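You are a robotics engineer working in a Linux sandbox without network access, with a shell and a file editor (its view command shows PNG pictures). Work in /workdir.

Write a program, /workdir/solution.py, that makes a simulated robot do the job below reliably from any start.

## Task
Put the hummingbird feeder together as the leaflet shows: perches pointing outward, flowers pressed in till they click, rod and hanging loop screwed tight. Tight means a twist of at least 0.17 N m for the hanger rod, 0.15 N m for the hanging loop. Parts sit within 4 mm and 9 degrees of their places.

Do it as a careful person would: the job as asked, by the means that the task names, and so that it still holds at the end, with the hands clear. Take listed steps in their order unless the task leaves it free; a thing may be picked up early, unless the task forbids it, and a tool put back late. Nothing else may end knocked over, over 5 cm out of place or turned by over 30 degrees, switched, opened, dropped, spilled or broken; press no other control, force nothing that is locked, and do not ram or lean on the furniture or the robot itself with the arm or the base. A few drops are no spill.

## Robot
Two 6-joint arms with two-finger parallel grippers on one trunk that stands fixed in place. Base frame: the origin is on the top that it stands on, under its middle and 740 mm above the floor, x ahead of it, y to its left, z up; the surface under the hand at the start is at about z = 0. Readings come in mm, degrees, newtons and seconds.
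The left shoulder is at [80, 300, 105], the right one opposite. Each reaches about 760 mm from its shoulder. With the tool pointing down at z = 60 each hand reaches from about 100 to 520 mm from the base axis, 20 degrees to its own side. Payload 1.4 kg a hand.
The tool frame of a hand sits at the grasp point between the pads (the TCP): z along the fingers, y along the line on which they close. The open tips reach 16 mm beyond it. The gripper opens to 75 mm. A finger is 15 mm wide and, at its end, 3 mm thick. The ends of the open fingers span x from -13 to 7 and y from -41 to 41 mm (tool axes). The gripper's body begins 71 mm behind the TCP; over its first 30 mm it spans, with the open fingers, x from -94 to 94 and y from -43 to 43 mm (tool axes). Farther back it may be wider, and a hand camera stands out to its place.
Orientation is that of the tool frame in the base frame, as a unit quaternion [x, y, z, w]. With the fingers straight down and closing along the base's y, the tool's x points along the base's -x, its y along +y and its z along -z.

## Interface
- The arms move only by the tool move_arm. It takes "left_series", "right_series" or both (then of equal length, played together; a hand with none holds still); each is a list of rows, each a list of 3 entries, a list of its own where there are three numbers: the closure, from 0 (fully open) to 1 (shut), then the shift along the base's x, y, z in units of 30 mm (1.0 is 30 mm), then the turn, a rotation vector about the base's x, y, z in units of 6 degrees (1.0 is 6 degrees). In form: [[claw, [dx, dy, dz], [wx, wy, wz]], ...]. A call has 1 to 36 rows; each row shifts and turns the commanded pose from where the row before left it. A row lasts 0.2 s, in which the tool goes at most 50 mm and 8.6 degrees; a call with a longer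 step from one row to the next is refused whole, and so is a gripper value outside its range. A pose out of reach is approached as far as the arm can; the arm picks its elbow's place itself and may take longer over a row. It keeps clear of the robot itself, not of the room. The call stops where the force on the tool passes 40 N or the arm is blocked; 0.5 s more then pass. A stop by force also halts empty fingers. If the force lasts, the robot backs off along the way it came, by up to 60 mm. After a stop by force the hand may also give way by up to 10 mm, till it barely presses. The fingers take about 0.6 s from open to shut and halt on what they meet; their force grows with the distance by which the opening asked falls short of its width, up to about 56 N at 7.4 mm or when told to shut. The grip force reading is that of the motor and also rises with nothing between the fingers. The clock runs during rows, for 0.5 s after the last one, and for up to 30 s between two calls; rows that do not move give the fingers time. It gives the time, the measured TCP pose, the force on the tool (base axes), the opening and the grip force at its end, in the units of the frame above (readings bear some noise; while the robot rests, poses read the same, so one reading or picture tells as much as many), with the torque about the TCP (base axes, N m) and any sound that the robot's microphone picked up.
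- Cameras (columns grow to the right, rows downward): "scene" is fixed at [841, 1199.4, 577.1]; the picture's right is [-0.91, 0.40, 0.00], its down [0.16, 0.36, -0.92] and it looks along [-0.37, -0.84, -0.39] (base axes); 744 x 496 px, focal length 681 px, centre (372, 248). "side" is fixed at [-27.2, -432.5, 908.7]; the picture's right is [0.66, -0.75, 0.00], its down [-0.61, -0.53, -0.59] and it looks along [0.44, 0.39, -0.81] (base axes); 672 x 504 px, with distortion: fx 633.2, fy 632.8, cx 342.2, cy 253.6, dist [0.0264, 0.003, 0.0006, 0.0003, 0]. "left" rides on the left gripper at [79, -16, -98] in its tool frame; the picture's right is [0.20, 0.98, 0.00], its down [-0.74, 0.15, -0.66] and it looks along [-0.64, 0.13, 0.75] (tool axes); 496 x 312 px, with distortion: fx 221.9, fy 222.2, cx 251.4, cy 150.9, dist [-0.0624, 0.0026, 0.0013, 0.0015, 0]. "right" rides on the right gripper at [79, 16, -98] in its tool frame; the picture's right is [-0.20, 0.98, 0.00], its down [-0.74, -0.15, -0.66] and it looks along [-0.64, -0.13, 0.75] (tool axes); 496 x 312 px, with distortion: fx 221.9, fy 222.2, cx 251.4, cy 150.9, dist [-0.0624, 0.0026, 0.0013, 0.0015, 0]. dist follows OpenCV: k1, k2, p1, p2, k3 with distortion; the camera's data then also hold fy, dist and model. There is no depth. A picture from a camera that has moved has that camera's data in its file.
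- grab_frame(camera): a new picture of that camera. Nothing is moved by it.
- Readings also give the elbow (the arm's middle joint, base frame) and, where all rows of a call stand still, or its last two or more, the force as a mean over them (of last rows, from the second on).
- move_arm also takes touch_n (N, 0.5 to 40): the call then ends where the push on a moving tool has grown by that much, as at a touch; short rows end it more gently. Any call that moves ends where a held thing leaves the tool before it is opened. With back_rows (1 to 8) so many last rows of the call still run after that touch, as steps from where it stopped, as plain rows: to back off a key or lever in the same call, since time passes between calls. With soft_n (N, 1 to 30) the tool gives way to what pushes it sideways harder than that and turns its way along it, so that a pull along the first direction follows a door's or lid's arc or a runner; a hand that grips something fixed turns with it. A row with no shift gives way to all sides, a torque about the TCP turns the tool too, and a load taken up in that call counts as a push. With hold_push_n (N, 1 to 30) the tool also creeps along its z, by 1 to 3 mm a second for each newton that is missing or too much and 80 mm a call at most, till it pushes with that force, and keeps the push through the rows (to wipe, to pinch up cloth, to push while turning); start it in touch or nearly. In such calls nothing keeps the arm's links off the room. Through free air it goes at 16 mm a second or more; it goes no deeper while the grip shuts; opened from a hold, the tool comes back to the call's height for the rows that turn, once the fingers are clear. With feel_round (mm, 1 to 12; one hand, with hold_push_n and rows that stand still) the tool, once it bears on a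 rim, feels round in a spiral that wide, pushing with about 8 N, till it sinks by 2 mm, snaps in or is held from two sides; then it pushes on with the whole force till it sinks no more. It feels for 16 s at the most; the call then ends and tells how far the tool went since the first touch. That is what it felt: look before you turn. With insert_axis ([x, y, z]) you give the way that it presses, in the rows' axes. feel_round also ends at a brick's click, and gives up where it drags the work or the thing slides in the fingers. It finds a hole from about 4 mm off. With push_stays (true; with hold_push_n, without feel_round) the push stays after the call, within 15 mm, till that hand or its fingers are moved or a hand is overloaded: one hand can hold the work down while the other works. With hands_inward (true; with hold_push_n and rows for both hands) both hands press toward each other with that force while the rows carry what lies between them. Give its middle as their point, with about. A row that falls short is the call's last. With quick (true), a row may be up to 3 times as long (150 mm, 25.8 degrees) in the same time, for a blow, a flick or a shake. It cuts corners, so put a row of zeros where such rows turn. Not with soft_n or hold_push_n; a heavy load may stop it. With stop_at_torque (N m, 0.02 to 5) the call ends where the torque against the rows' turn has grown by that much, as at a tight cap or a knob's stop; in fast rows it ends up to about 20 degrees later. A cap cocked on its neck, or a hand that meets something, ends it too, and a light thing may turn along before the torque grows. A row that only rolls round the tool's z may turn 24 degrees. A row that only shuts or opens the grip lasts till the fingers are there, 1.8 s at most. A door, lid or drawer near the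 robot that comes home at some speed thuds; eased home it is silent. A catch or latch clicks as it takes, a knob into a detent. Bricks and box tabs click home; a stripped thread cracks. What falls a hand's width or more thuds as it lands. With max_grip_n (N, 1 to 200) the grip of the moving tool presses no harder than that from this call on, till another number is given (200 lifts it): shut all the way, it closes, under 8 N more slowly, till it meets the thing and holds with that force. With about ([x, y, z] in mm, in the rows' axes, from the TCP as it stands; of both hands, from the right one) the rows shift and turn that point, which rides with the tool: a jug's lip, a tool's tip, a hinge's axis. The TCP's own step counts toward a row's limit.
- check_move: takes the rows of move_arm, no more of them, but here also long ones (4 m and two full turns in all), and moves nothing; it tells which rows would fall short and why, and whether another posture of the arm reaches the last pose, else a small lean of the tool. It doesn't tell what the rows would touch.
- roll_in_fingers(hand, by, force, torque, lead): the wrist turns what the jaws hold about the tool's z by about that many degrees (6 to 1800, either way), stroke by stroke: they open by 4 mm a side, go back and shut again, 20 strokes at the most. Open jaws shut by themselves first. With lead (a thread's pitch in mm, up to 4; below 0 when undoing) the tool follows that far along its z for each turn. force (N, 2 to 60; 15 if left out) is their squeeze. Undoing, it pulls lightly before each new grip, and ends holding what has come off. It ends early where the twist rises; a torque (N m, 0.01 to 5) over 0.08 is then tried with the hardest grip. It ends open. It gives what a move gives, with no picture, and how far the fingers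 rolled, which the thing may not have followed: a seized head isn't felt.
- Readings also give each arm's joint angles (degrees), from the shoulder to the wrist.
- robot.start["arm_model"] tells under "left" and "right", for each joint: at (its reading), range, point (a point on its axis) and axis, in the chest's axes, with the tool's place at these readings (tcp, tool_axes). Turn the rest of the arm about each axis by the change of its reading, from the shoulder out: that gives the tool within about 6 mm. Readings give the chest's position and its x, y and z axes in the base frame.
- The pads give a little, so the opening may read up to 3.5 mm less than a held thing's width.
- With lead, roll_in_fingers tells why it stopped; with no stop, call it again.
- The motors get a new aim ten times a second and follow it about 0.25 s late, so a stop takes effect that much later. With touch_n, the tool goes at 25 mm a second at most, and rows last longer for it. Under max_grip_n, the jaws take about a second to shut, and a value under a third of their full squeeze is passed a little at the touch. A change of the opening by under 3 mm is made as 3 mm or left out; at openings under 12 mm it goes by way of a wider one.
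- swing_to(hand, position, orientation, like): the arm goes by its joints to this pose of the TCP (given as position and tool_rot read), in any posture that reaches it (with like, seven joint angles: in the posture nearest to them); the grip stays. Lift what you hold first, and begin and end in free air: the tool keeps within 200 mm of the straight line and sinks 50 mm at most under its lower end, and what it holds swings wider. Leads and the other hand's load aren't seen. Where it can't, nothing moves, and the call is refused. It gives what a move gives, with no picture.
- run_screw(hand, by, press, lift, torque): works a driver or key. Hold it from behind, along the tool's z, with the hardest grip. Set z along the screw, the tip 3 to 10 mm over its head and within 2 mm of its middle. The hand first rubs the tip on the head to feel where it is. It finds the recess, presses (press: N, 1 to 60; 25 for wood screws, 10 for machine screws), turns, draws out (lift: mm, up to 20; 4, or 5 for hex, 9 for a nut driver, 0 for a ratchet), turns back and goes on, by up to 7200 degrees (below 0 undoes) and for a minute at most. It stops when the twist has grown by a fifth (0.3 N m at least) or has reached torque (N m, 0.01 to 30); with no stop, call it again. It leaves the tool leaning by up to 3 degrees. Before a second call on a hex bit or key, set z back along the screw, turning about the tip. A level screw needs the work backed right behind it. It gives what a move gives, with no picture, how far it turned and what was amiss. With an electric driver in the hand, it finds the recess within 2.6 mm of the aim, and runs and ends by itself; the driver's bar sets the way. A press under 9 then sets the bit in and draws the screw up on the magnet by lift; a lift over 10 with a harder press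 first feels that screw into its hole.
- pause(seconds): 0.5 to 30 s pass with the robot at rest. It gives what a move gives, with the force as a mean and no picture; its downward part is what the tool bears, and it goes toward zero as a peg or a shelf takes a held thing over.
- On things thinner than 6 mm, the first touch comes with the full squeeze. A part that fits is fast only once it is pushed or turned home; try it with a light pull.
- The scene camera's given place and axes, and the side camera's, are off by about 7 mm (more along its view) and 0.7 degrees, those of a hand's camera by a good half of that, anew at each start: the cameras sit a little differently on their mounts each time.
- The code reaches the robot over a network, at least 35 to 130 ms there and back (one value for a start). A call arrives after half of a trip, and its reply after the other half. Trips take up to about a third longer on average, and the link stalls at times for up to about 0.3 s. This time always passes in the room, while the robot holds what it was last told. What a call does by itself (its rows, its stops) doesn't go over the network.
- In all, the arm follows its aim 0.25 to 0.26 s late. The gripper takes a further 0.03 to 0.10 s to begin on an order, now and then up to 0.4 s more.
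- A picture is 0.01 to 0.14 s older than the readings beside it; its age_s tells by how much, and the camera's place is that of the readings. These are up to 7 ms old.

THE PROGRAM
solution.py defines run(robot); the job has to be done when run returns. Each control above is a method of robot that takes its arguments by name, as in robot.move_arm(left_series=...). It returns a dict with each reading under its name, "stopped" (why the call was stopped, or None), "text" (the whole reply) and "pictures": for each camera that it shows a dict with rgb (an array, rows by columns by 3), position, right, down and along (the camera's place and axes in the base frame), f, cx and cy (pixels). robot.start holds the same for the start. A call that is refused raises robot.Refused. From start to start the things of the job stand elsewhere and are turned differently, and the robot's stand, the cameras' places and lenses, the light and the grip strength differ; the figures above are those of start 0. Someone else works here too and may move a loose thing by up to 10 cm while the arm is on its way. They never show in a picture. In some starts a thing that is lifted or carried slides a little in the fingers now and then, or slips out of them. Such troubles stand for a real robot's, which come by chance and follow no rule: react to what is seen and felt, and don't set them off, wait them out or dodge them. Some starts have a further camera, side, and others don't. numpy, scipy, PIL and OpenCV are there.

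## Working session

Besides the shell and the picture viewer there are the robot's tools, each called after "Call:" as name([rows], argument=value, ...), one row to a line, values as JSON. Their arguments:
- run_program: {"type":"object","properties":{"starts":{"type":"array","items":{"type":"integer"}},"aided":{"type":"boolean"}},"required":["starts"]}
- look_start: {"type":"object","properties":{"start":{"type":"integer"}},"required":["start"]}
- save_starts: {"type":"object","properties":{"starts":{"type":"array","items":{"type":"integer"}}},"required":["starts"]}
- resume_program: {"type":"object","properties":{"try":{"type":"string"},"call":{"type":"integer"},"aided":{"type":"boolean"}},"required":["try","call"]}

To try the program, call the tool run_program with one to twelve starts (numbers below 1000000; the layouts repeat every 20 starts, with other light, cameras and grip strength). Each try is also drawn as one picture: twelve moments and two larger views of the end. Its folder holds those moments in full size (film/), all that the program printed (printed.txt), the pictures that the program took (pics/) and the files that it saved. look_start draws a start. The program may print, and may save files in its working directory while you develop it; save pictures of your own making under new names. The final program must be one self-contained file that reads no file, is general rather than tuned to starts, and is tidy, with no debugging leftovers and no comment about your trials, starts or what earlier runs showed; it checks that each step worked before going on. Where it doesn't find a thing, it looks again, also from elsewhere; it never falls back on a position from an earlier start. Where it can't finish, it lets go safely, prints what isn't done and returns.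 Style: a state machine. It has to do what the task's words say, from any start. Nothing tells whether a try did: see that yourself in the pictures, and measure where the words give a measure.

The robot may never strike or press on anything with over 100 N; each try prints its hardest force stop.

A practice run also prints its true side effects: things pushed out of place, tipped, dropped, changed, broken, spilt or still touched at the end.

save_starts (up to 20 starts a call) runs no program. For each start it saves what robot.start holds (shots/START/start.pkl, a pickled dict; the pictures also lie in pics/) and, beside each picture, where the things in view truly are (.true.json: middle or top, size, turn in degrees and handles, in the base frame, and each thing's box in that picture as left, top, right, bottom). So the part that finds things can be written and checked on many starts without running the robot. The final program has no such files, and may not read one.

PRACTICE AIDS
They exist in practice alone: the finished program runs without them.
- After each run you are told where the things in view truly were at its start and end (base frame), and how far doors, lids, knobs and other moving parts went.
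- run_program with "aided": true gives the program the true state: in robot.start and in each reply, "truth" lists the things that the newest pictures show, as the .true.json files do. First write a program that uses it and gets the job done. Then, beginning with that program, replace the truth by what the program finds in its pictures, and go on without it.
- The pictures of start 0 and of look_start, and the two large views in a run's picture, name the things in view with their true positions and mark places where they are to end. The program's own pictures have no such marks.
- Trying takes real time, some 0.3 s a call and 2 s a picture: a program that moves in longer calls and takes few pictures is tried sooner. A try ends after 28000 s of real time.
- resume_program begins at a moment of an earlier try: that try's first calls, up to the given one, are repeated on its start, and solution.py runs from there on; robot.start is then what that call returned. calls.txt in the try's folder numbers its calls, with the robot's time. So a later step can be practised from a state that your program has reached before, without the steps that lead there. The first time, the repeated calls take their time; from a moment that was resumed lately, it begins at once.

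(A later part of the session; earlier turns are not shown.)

```bash
cd /workdir && cat src/p15* src/p40* src/p50*
```

```text
# ---------------------------------------------------------------- the parts (mm, each standing on z = 0)
SOCKET_R, SOCKET_Z, PORT_R, RIM_Z = 86.1, 25.9, 50.1, 34.1


def make_basin():
    bowl = lathe([(56, 0), (64, 7.4), (71.1, 29), (71.1, RIM_Z), (63.3, RIM_Z), (63.5, 7.8)], GREEN, 40)
    socket = [rect(SOCKET_R - 4.3, SOCKET_R + 4.3, -4.3, 4.3, z) for z in (SOCKET_Z, 10)]
    lug = loft([rect(64, 94.7, -8.85, 8.85, z) for z in (8, SOCKET_Z)] + socket, GREEN)
    return bowl + fourfold(lug) + box(-7, 7, -7, 7, 2, 51.6, GREEN) + lathe([(2.85, 50), (2.85, 66.5), (2, 67.3)], BRASS, 12)


def make_cover():
    rings = [circle(74.5, 0, 40), circle(74.5, 5.7, 40), circle(16.8, 5.7, 40), circle(16.8, 19.4, 40), square(14.7, 19.4, 40), square(14.7, 0, 40)]
    return loft(rings, RED, True) + fourfold(lathe([(4.8, 5.2), (4.8, 5.73)], HOLE, 12).at(shift(PORT_R)))


def make_flower():
    a = np.arange(40) * 9 * DEG
    off = wrap(a, 72 * DEG)
    r = 8.26 * np.cos(off) + np.sqrt(8.0 ** 2 - (8.26 * np.sin(off)) ** 2)
    petals = loft([np.c_[r * np.cos(a), r * np.sin(a), 0 * a + z] for z in (11.9, 20.3)], YELLOW)
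    return petals + lathe([(2.8, 0), (4, 3.5), (4, 13)], YELLOW, 12) + lathe([(5.7, 19), (5.7, 20.7)], ORANGE, 12)


def make_perch():
    peg = loft([rect(-s, s, -s, s, z) for s, z in ((2.7, 0), (4.0, 3.2), (4.0, 18))], BLACK)
    arm = lathe([(2.85, 0), (2.85, 32)], BLACK, 10).at(pose(ry(np.pi / 2), (0, 0, 25.9)))
    bar = lathe([(2.85, -21), (2.85, 21)], BLACK, 10).at(pose(rx(np.pi / 2), (32, 0, 25.9)))
    return peg + box(-6.55, 6.55, -6.65, 6.65, 17.3, 30.5, BLACK) + arm + bar


def make_moat():
    return lathe([(22.7, 0), (24.7, 1.8), (24.7, 19.6), (21.7, 19.6), (21.9, 3.5), (7.1, 3.5), (7.1, 19.5), (3.1, 19.5), (3.1, 0)], COPPER, 28, True)


def make_rod():
    return lathe([(12.1, 0), (12.1, 14.4), (3.75, 20.8), (3.75, 71.6), (8.85, 71.6), (8.85, 74.7), (2.75, 74.7), (2.75, 106.2)], BRASS, 16)


def make_loop():
    a = np.arange(8) * np.pi / 4
    ring = lathe(list(zip(13.65 + 2.55 * np.cos(a), 2.55 * np.sin(a))), BRASS, 16, True).at(pose(rx(np.pi / 2), (0, 0, 32.4)))
    return lathe([(3.1, 10), (3.1, 0), (9.85, 0), (9.85, 13.6), (3.4, 19.8)], BRASS, 16) + ring


# ---------------------------------------------------------------- moving an arm
STIFFNESS = np.array([80, 80, 80, 10, 10, 10.0])                 # N m for a radian
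FRICTION = np.array([0.29, 0.32, 0.32, 0.52, 0.58, 0.48]) * DEG  # how far an unloaded joint trails its aim
DRAG = 0.115 / STIFFNESS                                         # and how much farther for a N m of load
GIVE = np.array([0.04, 0.04, 0.05, 0.33, 0.7, 0.4]) * DEG        # unread bending for a N m
PLAY = np.array([0.1, 0.05, 0.01, 0.01, 0.03, 0.05]) * DEG       # unread slack in the gears
RUN_UP = np.array([1.2, 1.2, 1.2, 1.8, 1.8, 1.8]) * DEG
FREE, NOD = np.zeros(6), np.eye(6)[1]


class Trouble(Exception):
    """A step did not work out; the state machine decides what to try next."""


class Lag:
    """How far each joint comes to rest behind its aim, learnt as the arm moves."""

    def __init__(self):
        self.weights = np.tile([1.0, 0.0, 0.0], (6, 1))
        self.doubt = np.tile(np.diag([0.15, 0.4, 0.12 * DEG]) ** 2, (6, 1, 1))

    @staticmethod
    def terms(load, direction):
        return np.stack([direction * (FRICTION + DRAG * np.abs(load)), DRAG * load, np.ones_like(load)], -1)

    def expect(self, load, direction):
        return (self.terms(load, direction) * self.weights).sum(-1)

    def learn(self, joints, load, direction, lag):
        misses = np.clip(lag - self.expect(load, direction), -0.5 * DEG, 0.5 * DEG)
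        for k in np.flatnonzero(joints):
            terms = self.terms(load, direction)[k]
            gain = self.doubt[k] @ terms / (terms @ self.doubt[k] @ terms + (0.18 * DEG) ** 2)
            self.weights[k] += gain * misses[k]
            self.doubt[k] += np.diag([0.01, 0.02, 0.015 * DEG]) ** 2 - np.outer(gain, terms @ self.doubt[k])


class Arm:
    """One arm. Poses are true ones: the readings are corrected by what calibration has found."""

    def __init__(self, robot, name):
        self.robot, self.name, self.side = robot, name, SIDES[name]
        self.base, self.offsets, self.mount = np.eye(4), np.zeros(6), stated_mount(self.side)
        self.lag, self.direction = Lag(), np.zeros(6)
        self.push = FREE               # force and torque that the tool is told to exert
        self.closure, self.squeeze = 0.0, 200
        self.load = self.hold = None   # the thing in the fingers, and its pose in the tool's frame
        self.heard, self.white = "", None   # sounds so far; the table's colour in this arm's camera
        self.foot = np.array([60.0, 300 * self.side])
        self.take(robot.start)
        self.aim = self.read.copy()

    def take(self, reply):
        self.reply, key = reply, self.name + "_"
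        self.read = inverse(self.side, pose(Rotation.from_quat(reply[key + "tool_rot"]).as_matrix(), reply[key + "position"]))
        self.felt = np.r_[reply.get(key + "mean force", reply[key + "wrist_force"]), reply[key + "ft_torque"]]
        self.width = reply[key + "grip_width"]
        self.heard += " " + str(reply.get("heard", ""))

    def torques(self, q, wrench):
        return jacobian(self.side, q).T @ (wrench * [1e-3, 1e-3, 1e-3, 1, 1, 1]) if wrench.any() else np.zeros(6)

    @property
    def bent(self):
        """The joint angles as read, with the bending and slack that the motors don't see."""
        load = weight_torques(self.side, self.read) - self.torques(self.read, self.push)
        return self.read + GIVE * load - PLAY * self.direction

    @property
    def q(self):
        return self.bent + self.offsets

    @property
    def pose(self):
        return self.tools(self.q)[0]

    def tools(self, Q):
        return self.base @ link_frames(self.side, Q)[-1]

    def reach(self, tools):
        return inverse(self.side, inv(self.base) @ tools)

    def body(self, Q, tool_balls):
        """Balls that fill the whole arm, for each of some postures."""
        return np.concatenate([carry(self.base @ F, balls) for F, balls in zip(link_frames(self.side, Q), LINK_BALLS + [tool_balls])], 1)

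    def balls(self, width=None):
        balls = hand_balls(self.side, self.width if width is None else width)
        return balls if self.load is None else np.vstack([balls, carry(self.hold[None], self.load.kind.balls)[0]])

    def resync(self):
        """Gives the arm an absolute aim where it stands, in free air."""
        T = forward(self.side, self.read)
        self.aim = self.read.copy()
        self.take(self.robot.swing_to(hand=self.name, position=T[:3, 3].tolist(),
                                      orientation=Rotation.from_matrix(T[:3, :3]).as_quat().tolist()))

    def rows(self, aims):
        rows, before = [], forward(self.side, self.aim)
        for T in link_frames(self.side, aims)[-1]:
            step, turn = (T[:3, 3] - before[:3, 3]) / 30, rotvec(T[:3, :3] @ before[:3, :3].T) / (6 * DEG)
            parts = int(max(norm(step) / 1.6, norm(turn) / 1.4)) + 1
            rows += [[self.closure, (step / parts).tolist(), (turn / parts).tolist()]] * parts
            before = T
        return rows

    def send(self, aims, still=2, **extra):
        """Plays joint aims, one a row; raises Trouble if the robot did not go through with them."""
        aims = np.clip(aims, LOWEST + 0.3 * DEG, HIGHEST - 0.3 * DEG)
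        rows = self.rows(aims) + [[self.closure, [0, 0, 0], [0, 0, 0]]] * still
        for first in range(0, len(rows), 36):
            reply = self.robot.move_arm(**{self.name + "_series": rows[first:first + 36]}, max_grip_n=self.squeeze, **extra)
            self.take(reply)
            short = [k for k in reply if "out of reach" in k]
            if reply["stopped"] or short:
                self.aim = self.read.copy()
                raise Trouble(f"the {self.name} arm was stopped: {reply['stopped'] or short[0]}")
        self.aim = aims[-1].copy()

    def follow(self, path, push=None, still=2, free=True, **extra):
        """Goes through true joint angles, each joint led by its lag, while what the tool exerts goes over to push."""
        push = self.push if push is None else push
        at, run, aims = self.q, np.zeros(6), []
        for q, share in zip(path, np.linspace(0, 1, len(path) + 1)[1:]):
            effort = self.torques(q, self.push + share * (push - self.push))
            load = weight_torques(self.side, q) - effort
            step = np.where(np.abs(q - at) > 0.06 * DEG, q - at, 0)
            run = np.where(step * run < 0, step, run + step)
            at, self.direction = at + step, np.where(run, np.sign(run), self.direction)
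            aims.append(q - self.offsets - GIVE * load + PLAY * self.direction + effort / STIFFNESS
                        + self.lag.expect(load, np.clip(run / (0.15 * DEG), -1, 1)))
        self.push = push
        self.send(np.array(aims), still, **extra)
        if free and still >= 2 and not push.any():
            self.lag.learn(np.abs(run) > 0.7 * DEG, load, self.direction, self.aim - self.read)

    def straight(self, A, B, step=8.0, turn=3.0):
        """Joint angles along the straight way between two poses."""
        count = int(max(np.array(gap(A, B)) / (step, turn))) + 1
        path = self.reach(np.array([blend(A, B, (k + 1) / count) for k in range(count)]))
        if room_in_joints(path).min() < -4:
            raise Trouble(f"the {self.name} arm cannot go straight there")
        return path

    def line(self, T, step=8.0, **how):
        self.follow(self.straight(self.pose, T, step), **how)

    def travel(self, corners):
        """Goes by the joints through corner postures, easing in and out of each leg."""
        path, at = [], self.q
        for q in corners:
            tools = self.tools(np.linspace(at, q, 9))
            length = np.sum([gap(A, B) for A, B in zip(tools, tools[1:])], 0)
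            count = int(max(length / (32, 6.2))) + 2
            t = np.arange(1, count + 1) / count
            path += list(at + (t - 0.5 * np.sin(2 * np.pi * t) / (2 * np.pi))[:, None] * (q - at))
            at = q
        self.follow(np.array(path))

    def lever(self, q, tip):
        """How a point of the tool moves for a radian of each joint."""
        points = self.tools(q + 1e-4 * np.vstack([np.zeros(6), np.eye(6)])) @ np.r_[tip, 1]
        return (points[1:, :3] - points[0, :3]).T / 1e-4

    def miss(self, tip, target):
        """By how much a nod of the shoulder would take the tool's tip past a target."""
        turn = (target - apply(self.pose, tip))[2] / self.lever(self.q, tip)[2, 1]
        miss = apply(self.tools(self.q + NOD * turn)[0], tip) - target
        return miss * (1, 1, 0)

    def hover(self, T, tip, height=3.5, tolerance=0.45):
        """Stops where a nod of the shoulder alone brings the tool's tip to where pose T has it.

        The joints stick on small corrections, so every attempt is a fresh run-up."""
        target, lead = apply(T, tip), np.zeros(3)
        J = self.lever(self.reach(T), tip)
        signs = np.array([1, 1, 1, -1, -np.sign(J[:, 0] @ J[:, 4]) or 1, 1])
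        run_up = signs * RUN_UP
        run_up[1] += max(J[2] @ run_up + 5, 0) / -J[2, 1]
        for attempt in range(9):
            q = self.reach(moved(T, lead)) + NOD * height / J[2, 1]
            self.follow(q - np.outer([1, 1, 0.6, 0.3, 0.1, 0], run_up))
            miss = self.miss(tip, target)
            if norm(miss) < tolerance + 0.06 * attempt:
                break
            lead -= miss / (attempt + 2)

    def nod(self, tip, height):
        """Lowers the tool's tip to a height by the shoulder alone."""
        turn = (height - apply(self.pose, tip)[2]) / self.lever(self.q, tip)[2, 1]
        self.follow(self.q + np.outer(np.linspace(0, turn, 5)[1:], NOD), free=False)

    def press(self, force, rows=3):
        """Pushes straight down where the tool stands."""
        self.follow(np.tile(self.q, (rows, 1)), np.r_[0, 0, -force, 0, 0, 0], free=False)

    def stir(self, radius, depth):
        """Aims deeper and leads the tool round in a small spiral, so that what it holds finds its hole."""
        T, share = self.pose, np.arange(1, 25) / 24
        offsets = radius * np.sin(np.pi * share)[:, None] ** 0.5 * np.c_[np.cos(6 * np.pi * share), np.sin(6 * np.pi * share), 0 * share]
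        self.follow(self.reach(np.array([moved(T, offset - depth * UP) for offset in offsets])), free=False)

    def grip(self, width, squeeze=200):
        self.closure, self.squeeze = float(np.clip(1 - width / WIDEST, 0, 1)), squeeze
        self.send(self.aim[None], 2)

    def picture(self):
        reply = self.robot.grab_frame(camera=self.name)
        self.heard += " " + str(reply.get("heard", ""))
        view = View(reply["pictures"][self.name])
        view.arm, view.bent, view.opening = self, self.bent, self.width
        return view
# ---------------------------------------------------------------- things and the room they take
def block(x0, x1, y0, y1, z0, z1, T=np.eye(4)):
    low, high = np.array([x0, y0, z0], float), np.array([x1, y1, z1], float)
    return inv(T @ shift(*(low + high) / 2)), (high - low) / 2, 0.0, np.inf


def drum(r, z0, z1, T=np.eye(4), wall=np.inf):
    return block(-r, r, -r, r, z0, z1, T)[:2] + (r, wall)


def distance_to(solids, points):
    """Signed distance from points to the nearest of some blocks and drums."""
    nearest = np.full(len(points), np.inf)
    for frame, half, rounding, wall in solids:
        x, y, z = (np.abs(apply(frame, points)) - half + (rounding, rounding, 0)).T
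        flat = np.hypot(np.maximum(x, 0), np.maximum(y, 0)) + np.minimum(np.maximum(x, y), 0) - rounding
        flat = np.maximum(flat, -flat - wall)
        nearest = np.minimum(nearest, np.hypot(np.maximum(flat, 0), np.maximum(z, 0)) + np.minimum(np.maximum(flat, z), 0))
    return nearest


class Kind:
    """A sort of thing: its mesh for the cameras and its solids for keeping clear of it."""

    def __init__(self, name, mesh, solids, repeat=0, rests=(), handy=1, steady=20):
        self.name, self.mesh, self.solids, self.material = name, mesh, solids, mesh.material[0]
        self.repeat = repeat   # degrees about its axis after which it looks the same; 0 if it is round
        self.rests = [unit(up) for up in rests]   # what points up in the ways it lies by itself; the handiest first
        self.handy = handy     # from how many of those it can be mounted
        self.steady = steady   # degrees by which it may be tipped out of those and still fall back
        self.centre = (mesh.V.min(0) + mesh.V.max(0)) / 2
        self.size = np.linalg.norm(mesh.V - self.centre, axis=1).max()
        ends = mesh.V[mesh.edges()[0]]
        points = np.vstack([ends[:, 0] + t * (ends[:, 1] - ends[:, 0]) for t in (0, 0.25, 0.5, 0.75)])
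        points = points[np.unique(np.round(points / (self.size / 3.5)), axis=0, return_index=True)[1]]
        self.balls = np.c_[points, np.full(len(points), 2.0)]

    def ups(self, rests):
        """Some rests with their look-alikes."""
        return np.array([rz(turn * DEG) @ up for up in rests for turn in range(0, 360 if up[2] < 0.999 else 1, self.repeat or 60)])


QUARTERS = [pose(rz(k * np.pi / 2)) for k in range(4)]
BASIN = Kind("basin", make_basin(), [drum(71.1, 0, RIM_Z, wall=8), drum(64, 0, 7.8), block(-7, 7, -7, 7, 0, 51.6), drum(3, 0, 67.3)]
             + [block(64, 94.7, -9, 9, 8, SOCKET_Z, T) for T in QUARTERS], 90, [UP])
COVER = Kind("cover", make_cover(), [drum(74.5, 0, 5.7), drum(16.8, 0, 19.4)], 90, [UP, -UP])
FLOWER = Kind("flower", make_flower(), [drum(4, 0, 12), drum(15.5, 11.9, 20.5)], 72, [UP, -UP, (0.67, 0, 0.74)], steady=6)
PERCH = Kind("perch", make_perch(), [block(-4, 4, -4, 4, 0, 17), block(-6.6, 6.6, -6.6, 6.6, 17.3, 30.5), block(0, 32, -2.9, 2.9, 23, 28.8),
                                     block(29.1, 34.9, -21, 21, 23, 28.8)], 360, [(-0.61, 0, 0.79), (0.36, 0.93, 0), (0.36, -0.93, 0), (0.09, 0, -1)])
MOAT = Kind("moat", make_moat(), [drum(24.7, 0, 19.6)], 0, [UP, -UP])
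ROD = Kind("rod", make_rod(), [drum(12.1, 0, 17), drum(3.8, 0, 72), drum(8.9, 71.6, 74.7), drum(2.8, 0, 106.2)], 0, [UP, (1, 0, -0.05)], steady=10)
LOOP = Kind("loop", make_loop(), [drum(9.9, 0, 17), drum(16.2, -2.6, 2.6, pose(rx(np.pi / 2), (0, 0, 32.4)), 5.1)], 180, [UP, (0.1, 0.97, -0.2)], 2)
TRAY = Kind("tray", box(-58, 58, -115, 115, 0, 22, WOOD), [block(-58, 58, -115, 115, 0, 22)])
BOARD = Kind("board", box(-25, 25, -85, 85, 0, 12, WOOD), [block(-25, 25, -85, 85, 0, 12)] + [drum(2.5, 0, 21, shift(y=y)) for y in (-60, 60)])
LEAFLET = Kind("leaflet", loft([rect(0, 5, -210, 210, 0), rect(186, 191, -210, 210, 265)], PAPER),
               [block(-4, 150, -214, 214, 0, 335, pose(ry(35 * DEG)))])

# Room that the arms keep out of until the things that may stand in it have been found.
UNSEEN_PARTS = Kind("low parts", box(0, 900, -800, 800, 0, 45, NOTHING), [block(0, 900, -800, 800, 0, 45)])
UNSEEN_ROD = Kind("rod", box(260, 900, -800, 800, 0, 130, NOTHING), [block(260, 900, -800, 800, 0, 130)])
UNSEEN_LEAFLET = Kind("leaflet", box(485, 900, -800, 800, 0, 280, NOTHING), [block(0, 300, -800, 800, 0, 340, pose(ry(35 * DEG), (485, 0, 0)))])


class Thing:
    """Something on the table. Once it is mounted, place is its pose in the basin's frame; tight tells that it is fast there."""

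    def __init__(self, kind, T):
        self.kind, self.T, self.place, self.tight = kind, T, None, False

    @property
    def centre(self):
        return apply(self.T, self.kind.centre)


STAND = [drum(62, 0, 70), drum(28, 0, 900)] + [solid for T in (shift(60, 300), shift(60, -300))
                                               for solid in (drum(62, 0, 150, T), block(-38, 38, -102, 102, 0, 22, T))]


class World:
    def __init__(self, arms):
        self.arms, self.things = arms, []

    def all(self, kind):
        return [thing for thing in self.things if thing.kind is kind]

    def add(self, kind, T, views):
        self.things.append(Thing(kind, T))
        for view in views:
            view.explain(kind.mesh.at(T))
        return self.things[-1]

    def meshes_near(self, spot, radius, but=()):
        """The things that may hide something near a spot, as one mesh."""
        meshes = [thing.kind.mesh.at(thing.T) for thing in self.things if thing not in but and thing.kind.material != NOTHING
                  and distance_to(thing.kind.solids, apply(inv(thing.T), [(*spot[:2], 10)]))[0] < radius]
        return union(meshes) if meshes else None

    def drop(self, kind):
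        self.things = [thing for thing in self.things if thing.kind is not kind]

    def explain(self, views, bearers=()):
        """Marks in some views what the things found so far account for; other parts may lie on those of some kinds."""
        for view, thing in itertools.product(views, self.things):
            if thing.kind.material != NOTHING:
                view.explain(thing.kind.mesh.at(thing.T), thing.kind in bearers)

    def room(self, points, but=()):
        """The distance from points to the nearest thing or part of the robot's stand."""
        flat = points.reshape(-1, 3)
        distances = [distance_to(thing.kind.solids, apply(inv(thing.T), flat)) for thing in self.things if thing not in but]
        return np.min(distances + [distance_to(STAND, flat)], 0).reshape(points.shape[:-1])

    def other(self, arm):
        return next(a for a in self.arms if a is not arm)

    def look(self, arm):
        """A view through an arm's camera."""
        view = arm.picture()
        view.mate, view.white = self.other(arm).bent, arm.white
        return self.frame(view)

    def frame(self, view):
        """Works out where a view was taken from and what of the robot is in its way."""
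        arm, mate = view.arm, self.other(view.arm)
        view.T = arm.tools(view.bent + arm.offsets)[0] @ arm.mount
        view.blockers = gripper_mesh(view.opening).at(inv(arm.mount))
        own = arm.body(view.bent + arm.offsets, np.zeros((0, 4)))[0, :sum(map(len, LINK_BALLS[:2]))]
        view.hide(np.vstack([own, mate.body(view.mate + mate.offsets, hand_balls(mate.side, WIDEST))[0]]))
        return view

    def clearance(self, arm, Q, tool_balls, skip=(), other=True, far=45.0):
        """For each posture, the least distance from the arm to the table, the things and the rest of the robot."""
        balls = arm.body(Q, tool_balls)
        centres, radii = balls[..., :3], balls[..., 3] + 0.4 * np.clip(balls[..., 3] - 4, 0, 10)
        room = np.minimum(centres[..., 2] - radii, far)
        carried = [a.load for a in self.arms]
        for thing in self.things:
            if thing not in skip and thing not in carried:
                close = ((centres - thing.centre) ** 2).sum(-1) < (thing.kind.size + radii + far) ** 2
                room[close] = np.minimum(room[close], distance_to(thing.kind.solids, apply(inv(thing.T), centres[close])) - radii[close])
        upper, links = len(LINK_BALLS[0]), sum(map(len, LINK_BALLS[:2]))
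        close = centres[..., 0] < 125 + radii + far
        close[:, :links] = False
        room[close] = np.minimum(room[close], distance_to(STAND, centres[close]) - radii[close])
        big = links + np.flatnonzero(radii[0, links:] > 8)
        room = np.minimum(room.min(1), ball_gaps(balls[:, big], balls[:, :upper]))
        if other:
            mate = self.other(arm)
            theirs = mate.body(mate.q, mate.balls())
            room = np.minimum(room, ball_gaps(coarse(balls), coarse(theirs)) - 15)
        return room

    def way(self, arm, goal, tool_balls):
        """Corner postures of a way to a goal posture, as high and wide of things as is handy."""
        start = arm.q
        ends = self.clearance(arm, np.array([start, goal]), tool_balls)

        def strain(a, b, wish):
            """The cost of a leg; infinite if it comes too near anything."""
            Q = np.linspace(a, b, int(np.abs((b - a) * LEVERS).sum() / 16) + 2)
            away = np.abs((Q[:, None] - [start, goal]) * LEVERS).sum(-1)
            need = np.minimum((np.minimum(ends, wish) - 1.5 + 0.005 * (wish - 5) * away).min(1), wish)
            room = self.clearance(arm, Q, tool_balls)
            return np.inf if (room < need).any() else 16 * (1 + 5 * (1 - room / 45)).sum()

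        def cost(corners, wish):
            total = 60 * len(corners)
            for a, b in zip([start] + corners, corners):
                total += strain(a, b, wish) if total < np.inf else 0
            return total

        def lifted(q, share):
            return q + share * (RAISED - q) * (0, 1, 1, 0.5, 0, 0)

        def astray(q):
            return np.clip(lifted(q, random.uniform()) + random.normal(0, 0.3, 6) * random.uniform(), LOWEST + 0.1, HIGHEST - 0.1)

        plain = [[goal], [lifted((start + goal) / 2, 0.4), goal]] + [[lifted(start, s), lifted(goal, s), goal] for s in (0.2, 0.45, 1)]
        random = np.random.default_rng(0)
        for wish in (16, 10, 5):
            for batch in range(5):
                ways = [[astray(start), astray(goal), goal] for _ in range(10)] if batch else plain
                costs = [cost(corners, wish) for corners in ways]
                if min(costs) < np.inf:
                    return ways[int(np.argmin(costs))]
        raise Trouble(f"no free way for the {arm.name} arm")

    def way_out(self, arm, width, far):
        """The cost and the postures of the clearest straight way out of a tight spot: up or, for an empty hand, back."""
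        T, ways = arm.pose, []
        for back in (0,) if arm.load else (0, 0.5, 1):
            direction = unit((1 - back) * UP - back * T[:3, 2])
            path = arm.reach(np.array([moved(T, step * direction) for step in np.linspace(0, far, 11)]))
            path = np.vstack([arm.q, path[1:][np.minimum.accumulate(room_in_joints(path[1:])) > -2]])
            room = self.clearance(arm, path, arm.balls(width), other=False, far=12)
            ways.append((np.exp(-room / 1.5).sum() + 0.3 * back + 0.5 * (11 - len(path)), path))
        return min(ways, key=lambda way: way[0])

    def go(self, arm, goal):
        """Takes an arm to a tool pose or a posture through free air."""
        arm.travel(self.way(arm, goal if goal.ndim == 1 else arm.reach(goal), arm.balls()))

    def park(self, arm):
        q = RAISED + (arm.side * 40 * DEG, 0, 0, 0, 0, 0)
        if np.abs(arm.q - q).max() > 8 * DEG:
            self.go(arm, q)


RAISED = np.array([0, -22, 62, 75, 0, 0]) * DEG
LEVERS = np.array([450, 450, 400, 260, 180, 130.0])


def coarse(balls):
    """Fewer balls for the same body: the small ones are thinned out and swollen."""
    small = np.flatnonzero(balls[0, :, 3] <= 8)
    return np.concatenate([np.delete(balls, small, 1), balls[:, small[::5]] + (0, 0, 0, 5)], 1)


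def ball_gaps(A, B):
    """The least gap between two sets of balls, for each of a stack of postures."""
    squares = (A[..., :3] ** 2).sum(-1)[..., None] + (B[..., :3] ** 2).sum(-1)[:, None] - 2 * A[..., :3] @ B[..., :3].transpose(0, 2, 1)
    return (np.sqrt(np.maximum(squares, 0)) - A[..., 3:] - B[:, None, :, 3]).min((1, 2))
```

```bash
cd /workdir && cat src/p60* src/p70*
```

```text
# ---------------------------------------------------------------- calibration
def vantages(world, arm, point, near, far, count=500, room=25.0, steepest=55, seed=0):
    """Postures, drawn at random, from which the hand's camera sees a point between the open fingers."""
    random = np.random.default_rng(seed)
    lean, toward, roll = random.uniform(0, 1, (3, count)) * [[steepest * DEG], [2 * np.pi], [2 * np.pi]]
    tools = spins(2, toward) @ spins(1, lean) @ spins(2, roll) @ pose(DOWNWARD)
    seen = np.c_[random.uniform(-0.12, 0.12, count), random.uniform(-0.38, -0.25, count), np.ones(count)]
    seen = apply(arm.mount, seen * random.uniform(near, far, (count, 1)))
    tools[:, :3, 3] = point - np.einsum("nij,nj->ni", tools[:, :3, :3], seen)
    eyes = (tools @ arm.mount)[:, :3, 3]
    Q = arm.reach(tools)
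    Q = Q[(room_in_joints(Q) > 6) & (np.abs(Q[:, 4]) < 62 * DEG) & (unit(eyes - point)[:, 2] > 0.5)]
    return Q[world.clearance(arm, Q, arm.balls()) >= room] if len(Q) else Q


def finger_shadow(arm):
    """The pixels of a hand's camera that its own open gripper covers, with a margin."""
    view = View(arm.robot.start["pictures"][arm.name], stated_mount(arm.side))
    return view, cv2.dilate(view.silhouette(gripper_mesh(WIDEST)), np.ones((17, 17), np.uint8)) > 0


def lookouts(world, arm, spots, count, seed=0):
    """High postures from which the hand's camera gets several good looks at each of some spots."""
    random = np.random.default_rng(seed)
    Q = random.uniform(np.array([-75, -40, 25, 20, -70, -112]) * DEG, np.array([75, 60, 120, 82, 70, 112]) * DEG, (12000, 6))
    cameras = arm.tools(Q) @ arm.mount
    Q = Q[(cameras[:, 2, 2] < -0.72) & (np.abs(cameras[:, 2, 3] - 340) < 110) & (room_in_joints(Q) > 5)][:500]
    Q = Q[world.clearance(arm, Q, arm.balls()) >= 35]
    view, shadow = finger_shadow(arm)
    quality = []
    for camera in arm.tools(Q) @ arm.mount:
        P = apply(inv(camera), spots)
        pixels, sight = view.pixels(P), spots - camera[:3, 3]
        seen = view.inside(pixels, 18) & (P[:, 2] > 0.6 * np.linalg.norm(P, axis=1))
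        seen[seen] = ~shadow[tuple(pixels[seen, ::-1].astype(int).T)]
        quality.append(seen * np.minimum(330 / np.linalg.norm(P, axis=1), 1) ** 2 * np.clip(-2.5 * unit(sight)[:, 2] - 0.8, 0, 1))
    chosen, wanted = [], np.ones(len(spots))
    while len(chosen) < min(count, len(Q)):
        apart = np.min([np.linalg.norm(Q - q, axis=1) for q in chosen] + [np.ones(len(Q))], 0)
        best = int(np.argmax(quality @ wanted * apart))
        chosen.append(Q[best])
        wanted = wanted * (1 - 0.7 * quality[best])
    return tour(arm.q, chosen)


def tour(start, postures):
    """Postures in a handy order."""
    order, left = [start], list(postures)
    while left:
        order.append(left.pop(int(np.abs((np.array(left) - order[-1]) * LEVERS).sum(1).argmin())))
    return order[1:]


def varied(Q, start, count):
    """Some of the postures, far apart from each other, in a handy order."""
    weights, chosen = np.array([1, 1, 1, 1.5, 1.5, 0.6]), [Q[np.linalg.norm(Q - Q.mean(0), axis=1).argmin()]]
    while len(chosen) < min(count, len(Q)):
        chosen.append(Q[np.linalg.norm((Q[:, None] - chosen) * weights, axis=2).min(1).argmax()])
    return tour(start, chosen)


def handy(arm, Q, point, count):
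    """Some of the postures that see a point from different sides and are quickly reached one after the other."""
    sight, chosen, taken = unit((arm.tools(Q) @ arm.mount)[:, :3, 3] - point), [arm.q], np.zeros(len(Q))
    while len(chosen) <= min(count, len(Q)):
        best = int(np.argmin(np.abs((Q - chosen[-1]) * LEVERS).sum(1) + 600 * (1 - sight[:, 2]) + taken))
        chosen.append(Q[best])
        taken = taken + 2000 * np.exp(-(1 - sight @ sight[best]) / 0.08)
    return chosen[1:]


def whitener(info, shift_mm, turn_deg):
    """Scales a pose's misfit by its uncertainty, with a floor for what the models leave out."""
    return np.linalg.cholesky(np.linalg.inv(np.linalg.inv(info) + np.linalg.inv(spread(shift_mm, turn_deg)))).T


def fit_fingers(arm, views):
    """Where an arm's own open fingers lie in its pictures, in the frame of the stated camera mount."""
    mount, mesh = stated_mount(arm.side), finger_mesh(WIDEST)
    own = [copy.copy(view) for view in views if view.arm is arm and view.opening > WIDEST - 0.5][-6:]
    for view in own:
        view.T, view.blockers = mount, jaw_base_mesh(WIDEST).at(inv(mount))
    return fit(own, mesh, np.eye(4), spread(4, 0.35), reach=16, centre=mount[:3, 3])


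class Sighting:
    """A level-standing thing as fitted in one view, in the frame of that view's camera."""

    def __init__(self, view, thing, found):
        self.arm, self.bent, self.thing = view.arm, view.bent, thing
        self.T = inv(view.T) @ found.T
        self.scale = whitener(found.info, 0.4, 0.12) @ np.kron(np.eye(2), view.T[:3, :3])


CALIBRATION_SPREAD = np.r_[4, 4, 4, np.array([0.3, 0.3, 0.3, 0.7, 0.5, 0.5, 2.5, 2.5, 2.5, 0.3, 0.6]) * DEG, 4, 4, 4]


def arm_model(side, x):
    """Base, joint offsets and camera mount for parameters in units of their usual spread."""
    mount_shift, mount_turn, offsets, lean, tcp_shift = np.split(x * CALIBRATION_SPREAD, [3, 6, 12, 14])
    R, q = rx(lean[0]) @ ry(lean[1] - 0.8 * DEG), np.array([0, 25, 76, 79, 0, 0]) * DEG
    base = pose(R, forward(side, q)[:3, 3] + tcp_shift - R @ forward(side, q + offsets)[:3, 3])
    return base, offsets, shift(*mount_shift) @ stated_mount(side) @ pose(rotation(mount_turn))


def calibrate(arms, sightings, fingers):
    """Sets the arms' models and the things' poses so that all sightings agree. Returns each one's misfit."""
    things = list(dict.fromkeys(s.thing for s in sightings))
    size = len(CALIBRATION_SPREAD)
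    order = [k for arm in arms for k, s in enumerate(sightings) if s.arm is arm]

    def placed(x):
        return {thing: pose(rz(turn * DEG + heading(thing.T[:3, 0])), (thing.T[0, 3] + dx, thing.T[1, 3] + dy, 0))
                for thing, (dx, dy, turn) in zip(things, x[size * len(arms):].reshape(-1, 3))}

    def misfits(x):
        poses, seen, own = placed(x), [], []
        for arm, values in zip(arms, np.split(x[:size * len(arms)], len(arms))):
            base, offsets, mount = arm_model(arm.side, values)
            mine = [s for s in sightings if s.arm is arm]
            cameras = base @ link_frames(arm.side, np.array([s.bent for s in mine]) + offsets)[-1] @ mount
            expected, found = np.linalg.inv(cameras) @ [poses[s.thing] for s in mine], np.array([s.T for s in mine])
            shifts = [((a - b) @ np.r_[s.thing.kind.centre, 1])[:3] for a, b, s in zip(expected, found, mine)]
            turns = rotvec(expected[:, :3, :3] @ found[:, :3, :3].transpose(0, 2, 1))
            seen += [s.scale @ miss for s, miss in zip(mine, np.c_[shifts, turns])]
            stated = stated_mount(arm.side)
            own.append(whitener(fingers[arm].info, 0.4, 0.25) @ difference(stated @ inv(mount), fingers[arm].T, stated[:3, 3]))
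        return np.array(seen + own)

    x = np.zeros(size * len(arms) + 3 * len(things))
    weights = np.r_[np.ones(size * len(arms)), np.full(3 * len(things), 0.02)]
    for tolerance in (30, 2.5):
        x = least_squares(lambda x: np.r_[misfits(x).ravel(), x * weights], x, loss="cauchy", f_scale=tolerance, ftol=1e-4, max_nfev=25).x
    result = np.linalg.norm(misfits(x), axis=1)[np.argsort(order)]
    for thing, T in placed(x).items():
        thing.T = T
    for arm, values in zip(arms, np.split(x[:size * len(arms)], len(arms))):
        arm.base, arm.offsets, arm.mount = arm_model(arm.side, values)
    return result


# ---------------------------------------------------------------- finding things
SPACING = 4.0
TABLE = np.stack(np.meshgrid(np.arange(40, 720, SPACING), np.arange(-720, 720, SPACING), indexing="ij"), -1)


def on_table(z, cells=TABLE):
    return np.concatenate([cells, np.full(cells.shape[:-1] + (1,), float(z))], -1)


def agreement(views, images, points):
    """What the views, on average, show at some points; low where hardly any of them sees the point."""
    total, weight = np.zeros(points.shape[:-1]), 0.15
    for view, image in zip(views, images):
        P = apply(inv(view.T), points.reshape(-1, 3))
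        distance = np.linalg.norm(P, axis=1)
        pixels = view.pixels(P).reshape(points.shape[:-1] + (2,))
        seen = ((P[:, 2] > 0.55 * distance) * np.minimum(350 / distance, 1) ** 2).reshape(total.shape)
        seen = seen * view.inside(pixels) * sample(view.clear, pixels)
        total, weight = total + seen * sample(image, pixels), weight + seen
    return total / weight


def around(spot, radius):
    return np.linalg.norm(TABLE - spot[:2], axis=-1) < radius


def peaks(level, apart, least, most=12):
    """The cells of a map of the table that stand out, the highest first."""
    level, found = level.copy(), []
    while len(found) < most and level.max() > least:
        cell = np.unravel_index(level.argmax(), level.shape)
        found.append(cell)
        level[around(TABLE[cell], apart)] = 0
    return found


def smooth(image, sigma):
    return cv2.GaussianBlur(image, (0, 0), sigma)


def credit(found):
    return found.score * min(found.seen / 250, 1)


def sight_basin(view, mesh, T, turns=(0,)):
    """The basin, with what is on it, as one view has it, when the view's own pose may be some degrees off."""
    if not view.inside(view.project(apply(T, BASIN.centre)), 25)[0]:
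        return Fit(T)
    T = best_shift(view, mesh, T, 42)
    return max((fit([view], mesh, T @ pose(rz(turn * DEG)), spread(25, 8), reach=16, most=400) for turn in turns), key=credit)


def levelled(T):
    return pose(rz(heading(T[:3, 0])), (*T[:2, 3], 0))


def find_basin(views, mesh, facing=0.0):
    """The pose of the basin, turned by at most an eighth from a heading; None if it isn't seen."""
    colour = RED if RED in mesh.material else GREEN
    level = smooth(agreement(views, [view.chance(colour) for view in views], on_table(30)), 30 / SPACING)
    for cell in peaks(level, 120, 0.15, 4):
        T = pose(rz(facing), (*TABLE[cell], 0))
        found = max([Fit(T)] + [sight_basin(view, mesh, T, range(-45, 45, 15)) for view in best_views(views, apply(T, BASIN.centre), 3)], key=credit)
        if credit(found) > 0.6:
            return levelled(found.T)
    return None


def edge_probes(start, end, inward):
    """Points (x, y, z, weight) along both sides of an edge; those on the thing count for it, the others against."""
    line = np.linspace(start, end, int(norm(np.subtract(end, start)) / 12) + 1)
    return np.vstack([np.c_[line + k * np.array(inward), np.full(len(line), np.sign(k))] for k in (-14, -6, 6, 14)])


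def rim_probes(kind):
    x, y, z = kind.mesh.V.max(0)
    return np.vstack([edge_probes((s * x, -y, z), (s * x, y, z), (-s, 0, 0)) for s in (1, -1)]
                     + [edge_probes((-x, s * y, z), (x, s * y, z), (0, -s, 0)) for s in (1, -1)])


FURNISHINGS = [(TRAY, rim_probes(TRAY), range(-90, 90, 3)), (BOARD, rim_probes(BOARD), range(-90, 90, 3)),
               (LEAFLET, np.vstack([edge_probes((0, -210, 2), (0, 210, 2), (1, 0, 0))]
                                   + [edge_probes((0.7 * z - 12, s * 210, z), (0.7 * z + 12, s * 210, z), (0, -s, 0))
                                      for s in (1, -1) for z in (20, 45, 70)]), range(-45, 45, 2))]


def find_furnishing(views, kind, probes, turns):
    """Slides the probes of a large thing over the table; returns the best pose and how well it suits."""
    images = [view.news(kind.material) for view in views]
    levels = {z: agreement(views, images, on_table(z)) for z in set(probes[:, 2])}
    best, half = (0.0, None), int(kind.size / SPACING) + 6
    for turn in turns:
        cells = np.round((probes[:, :3] @ rz(turn * DEG).T)[:, :2] / SPACING).astype(int) + half
        score = 0
        for z, level in levels.items():
            kernel, rows = np.zeros((2 * half + 1,) * 2), probes[:, 2] == z
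            np.add.at(kernel, tuple(cells[rows].T), probes[rows, 3])
            score = score + cv2.filter2D(level, -1, kernel * 2 / len(probes), borderType=cv2.BORDER_CONSTANT)
        if score.max() > best[0]:
            best = score.max(), pose(rz(turn * DEG), (*TABLE[np.unravel_index(score.argmax(), score.shape)], 0))
    return best


def spread_directions(count):
    k = np.arange(count)
    return (spins(2, k * 2.39996) @ spins(1, np.arccos(1 - 2 * k / k[-1])))[:, :3, 2]


def attitudes(kind):
    """Groups of ways in which a part may be turned: any way at all, and then round each of its rests."""
    turns, tilts = spins(2, np.arange(0, 360, 18) * DEG), np.array([pose(align(UP, axis)) for axis in spread_directions(150)])
    return [(tilts[:, None] @ turns[:kind.repeat // 18 if kind.repeat > 90 else 1]).reshape(-1, 4, 4)] + [
        turns[:20 if abs(up[2]) < 0.9999 or kind.repeat > 90 else 1] @ pose(align(up, UP)) for up in kind.rests]


def surface_points(mesh, count):
    """Points spread evenly over a mesh, a little way under its surface."""
    random = np.random.default_rng(0)
    corners = mesh.V[mesh.F]
    area = np.linalg.norm(np.cross(corners[:, 1] - corners[:, 0], corners[:, 2] - corners[:, 0]), axis=1)
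    faces = random.choice(len(area), 20 * count, p=area / area.sum())
    points = (random.dirichlet(np.ones(3), len(faces))[:, :, None] * corners[faces]).sum(1) - mesh.N[faces]
    chosen, away = [], np.full(len(points), np.inf)
    while len(chosen) < count:
        chosen.append(points[away.argmax()])
        away = np.minimum(away, np.linalg.norm(points - chosen[-1], axis=1))
    return np.array(chosen)


def best_views(views, point, count):
    """Some good views of a point, from different directions."""
    worth, sight = np.array([view.worth(point) for view in views]), unit([view.T[:3, 3] - point for view in views])
    chosen = []
    while len(chosen) < count and worth.max() > 0.1:
        k = int(worth.argmax())
        chosen.append(views[k])
        worth *= 1 - 0.5 * np.exp(-(1 - sight @ sight[k]) / 0.05)
        worth[k] = 0
    return chosen


def coverage(views, gains, mesh):
    """The area (square mm) of its own colour that a mesh covers, less that of other colours, as the views have it."""
    middle = mesh.V.mean(0)
    return np.mean([cv2.sumElems(gain * view.silhouette(mesh))[0] * (apply(inv(view.T), middle)[2] / view.focal[0]) ** 2
                    for view, gain in zip(views, gains)])


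def likely_poses(views, kind, spot):
    """For each group of attitudes, poses near a spot in which a part lies within what the views show of its colour."""
    voxel, slack = kind.size / 12, 7
    side, height = np.arange(-13 - slack, 14 + slack) * voxel, np.arange(26 + int(40 / voxel) + 1) * voxel
    grid = np.stack(np.meshgrid(spot[0] + side, spot[1] + side, height, indexing="ij"), -1)
    volume = agreement(views, [smooth(view.news(kind.material), 0.8) for view in views], grid.reshape(len(side), -1, 3))
    volume, strides = volume.astype(np.float32).ravel(), np.array([len(side) * len(height), len(height), 1])
    groups = attitudes(kind)
    poses = np.vstack(groups)
    poses[:, :2, 3] = -(poses[:, :2, :3] @ kind.centre)
    poses[:, 2, 3] = -(poses[:, 2, :3] @ kind.mesh.V.T).min(1)
    points = surface_points(kind.mesh, 40) @ poses[:, :3, :3].transpose(0, 2, 1) + poses[:, None, :3, 3]
    cells = np.round(points / voxel + (13 + slack, 13 + slack, 0)).astype(int) @ strides
    steps = np.array(list(itertools.product(range(-slack, slack + 1), range(-slack, slack + 1), {round(z / voxel) for z in (0, 6, 12, 22, 40)})))
    scores = np.array([volume[cells + step @ strides].mean(1) - 0.04 * (step[2] > 0) for step in steps])
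    poses[:, :3, 3] += steps[scores.argmax(0)] * voxel + (*spot[:2], 0)
    ends = np.cumsum([len(group) for group in groups])
    return [group[np.argsort(-score)[:100]] for group, score in zip(np.split(poses, ends[:-1]), np.split(scores.max(0), ends[:-1]))]


def distinct(kind, poses, count):
    """The first few of some poses that differ clearly in how the part lies."""
    chosen = []
    for T in poses:
        if all((gap(T, other)[1] if kind.repeat > 90 else angle_between(T[:3, 2], other[:3, 2]) / DEG) > 28 for other in chosen):
            chosen.append(T)
        if len(chosen) == count:
            break
    return chosen


def other_turns(kind, T):
    """A pose with others about the part's axis, close enough together for its holes or petals to be matched."""
    half = kind.repeat // 2 if kind.repeat <= 90 else 0
    return [T @ pose(rz(turn * DEG)) for turn in range(-half, max(half, 1), min(18, int(460 / kind.size)))]


def settled(kind, T):
    """A part that seems nearly upright, or nearly on the table, is taken to be quite so."""
    axis = T[:3, 2] * np.sign(T[2, 2])
    T = turned(T, align(axis, UP), apply(T, kind.centre)) if axis[2] > 0.98 else T
    lowest = apply(T, kind.mesh.V)[:, 2].min()
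    return moved(T, -lowest * UP) if lowest < 3.5 else T


def locate(views, kind, spot, others):
    """Fits a part near a spot on the table, however it lies."""
    views = best_views(views, np.r_[spot[:2], 12], 6)
    if len(views) < 2:
        return Fit(None)
    groups, views = likely_poses(views, kind, spot), views[:4]
    gains = [(view.chance(kind.material) - 0.4) / 0.6 * view.clear * (1 - view.known) for view in views]
    poses = [T for group in groups for T in distinct(kind, sorted(group, key=lambda T: -coverage(views, gains, kind.mesh.at(T))),
                                                      4 if group is groups[0] else 2)]
    fits = [fit(views, kind.mesh, T, spread(6, 12), others, reach=4, most=160) for T in poses]
    most = max([coverage(views, gains, kind.mesh.at(found.T)) for found in fits] + [1])

    def merit(found):
        mesh = kind.mesh.at(found.T)
        sunk, afloat = max(-mesh.V[:, 2].min() - 2, 0), max(mesh.V[:, 2].min() - 2, 0)
        rest = 0.1 * sunk + min(0.05 * afloat, 0.3 if others is None else 0.1) + 0.1 * (kind.repeat <= 90 and found.T[2, 2] < -0.5)
        return found.score + 2 * found.detail + coverage(views, gains, mesh) / most - rest

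    found = max(fits, key=merit)
    found = max([found] + [fit(views, kind.mesh, T, spread(4, 10), others, reach=4, most=160) for T in other_turns(kind, found.T)], key=merit)
    return found if coverage(views, gains, kind.mesh.at(found.T)) > 0 else Fit(None)


def colour_map(views, kind):
    """How much the views agree, at each cell of the table, on a small thing of a part's colour that is not yet accounted for."""
    images = [smooth(view.news(kind.material), 1.0) for view in views]
    level = np.max([agreement(views, images, on_table(z)) for z in (5, 16, 28, 42, 54)], 0) ** 2
    level = smooth(level, (20 if kind is COVER else 5) / SPACING) - smooth(level, 1.5 * kind.size / SPACING)
    return level * (distance_to(STAND, on_table(5).reshape(-1, 3)) > 2).reshape(level.shape)


def find_parts(world, views, kind, count, least):
    """Adds up to so many parts of a kind that fit with the least score; returns the spots that need a closer look."""
    level, within, doubtful = colour_map(views, kind), True, []
    while count and len(doubtful) < 4 and level.max() > 0.03:
        spot = TABLE[np.unravel_index(level.argmax(), level.shape)]
        found = locate(views, kind, spot, world.meshes_near(spot, kind.size + 20))
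        within = within & ~around(spot, 0.7 * kind.size)
        if found.score > least:
            world.add(kind, settled(kind, found.T), views)
            count -= 1
            level = colour_map(views, kind) if count else level
        else:
            doubtful.append((found.score + level.max(), spot))
        level = level * within
    return [spot for _, spot in sorted(doubtful, key=lambda pair: -pair[0])]


def better(found, rivals, margin=0.08):
    """A fit, unless one of some others is clearly better."""
    best = max(rivals, key=lambda rival: rival.score, default=found)
    return best if best.score > found.score + margin else found


def true_turn(views, kind, found, info, others):
    """Tries the cover at other turns, since only its small holes tell how it is turned."""
    turns = other_turns(kind, found.T) if kind is COVER and found.score < 0.9 else ()
    return better(found, [fit(views, kind.mesh, T, info, others, reach=4) for T in turns], 0.05)


def refit(views, thing, others):
    """Fits a part that should lie about where it did, nearly as high and as tilted."""
    kind, tolerance = thing.kind, spread((8, 8, 1.2), (2.5, 2.5, 8))
    found = fit(views, kind.mesh, best_shift(views[0], kind.mesh, thing.T, 14, others), tolerance, others, prior=thing.T)
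    return true_turn(views, kind, found, tolerance, others)


def fit_held(view, move, others=None):
    """Fits the thing in an arm's fingers; it may have slid, or swung round the line on which they close."""
    kind, grip, tool = move.thing.kind, move.grip, move.arm.pose
    prior = tool @ grip.squared(move.tool, move.arm.hold)
    tolerance, pivot = grip.play(prior, tool[:3, 1]), np.array(grip.spot, float)
    found = true_turn([view], kind, fit([view], kind.mesh, tool @ move.arm.hold, tolerance, others, prior=prior, centre=pivot), tolerance, others)
    for swings in ((0,), (-15, 15), (-35, 35)):
        guesses = [turned(prior, rotation(tool[:3, 1] * swing * DEG), apply(prior, pivot)) for swing in swings if found.score < 0.7]
        found = better(found, [fit([view], kind.mesh, best_shift(view, kind.mesh, T, 16, others), tolerance / 3, others, prior=T, centre=pivot)
                               for T in guesses])
    return found


def vagueness(view, point):
    """The covariance of a point that one view has placed: it tells directions far better than distances."""
    sight = unit(point - view.T[:3, 3])
    return 0.35 ** 2 * np.eye(3) + 2.5 ** 2 * np.outer(sight, sight)


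def origin_doubt(view, mesh, T, others):
    """The covariance that a fit in a view would leave for a mesh's origin."""
    outline = Outline(view, mesh, T, others, 80)
    outline.keep(outline.border())
    J = pixel_jacobian(view, T, outline, T[:3, 3])[1]
    return np.linalg.inv(spread(3, 3) + J.T @ J * outline.spacing / 12)[:3, :3]


def watching_posture(world, arm, seed):
    """A posture from which an arm's camera best sees what the other hand's camera leaves in doubt about its load."""
    holder = world.other(arm)
    T, mesh, view = holder.pose @ holder.hold, holder.load.kind.mesh, finger_shadow(arm)[0]
    view.T = holder.pose @ holder.mount
    own = np.linalg.inv(vagueness(view, T[:3, 3]))
    others = world.meshes_near(T[:3, 3], 80, [holder.load]) + gripper_mesh(holder.width).at(holder.pose)

    def doubt(q):
        view.T = arm.tools(q)[0] @ arm.mount
        theirs = vagueness(view, T[:3, 3]) + origin_doubt(view, mesh, T, others)
        return np.diag(np.linalg.inv(own + np.linalg.inv(theirs))) @ (1, 1, 0.2) + 0.001 * norm(T[:3, 3] - view.T[:3, 3])

    return min(vantages(world, arm, T[:3, 3], 170, 280, 5000, 30, 80, seed)[:80], key=doubt, default=None)
```

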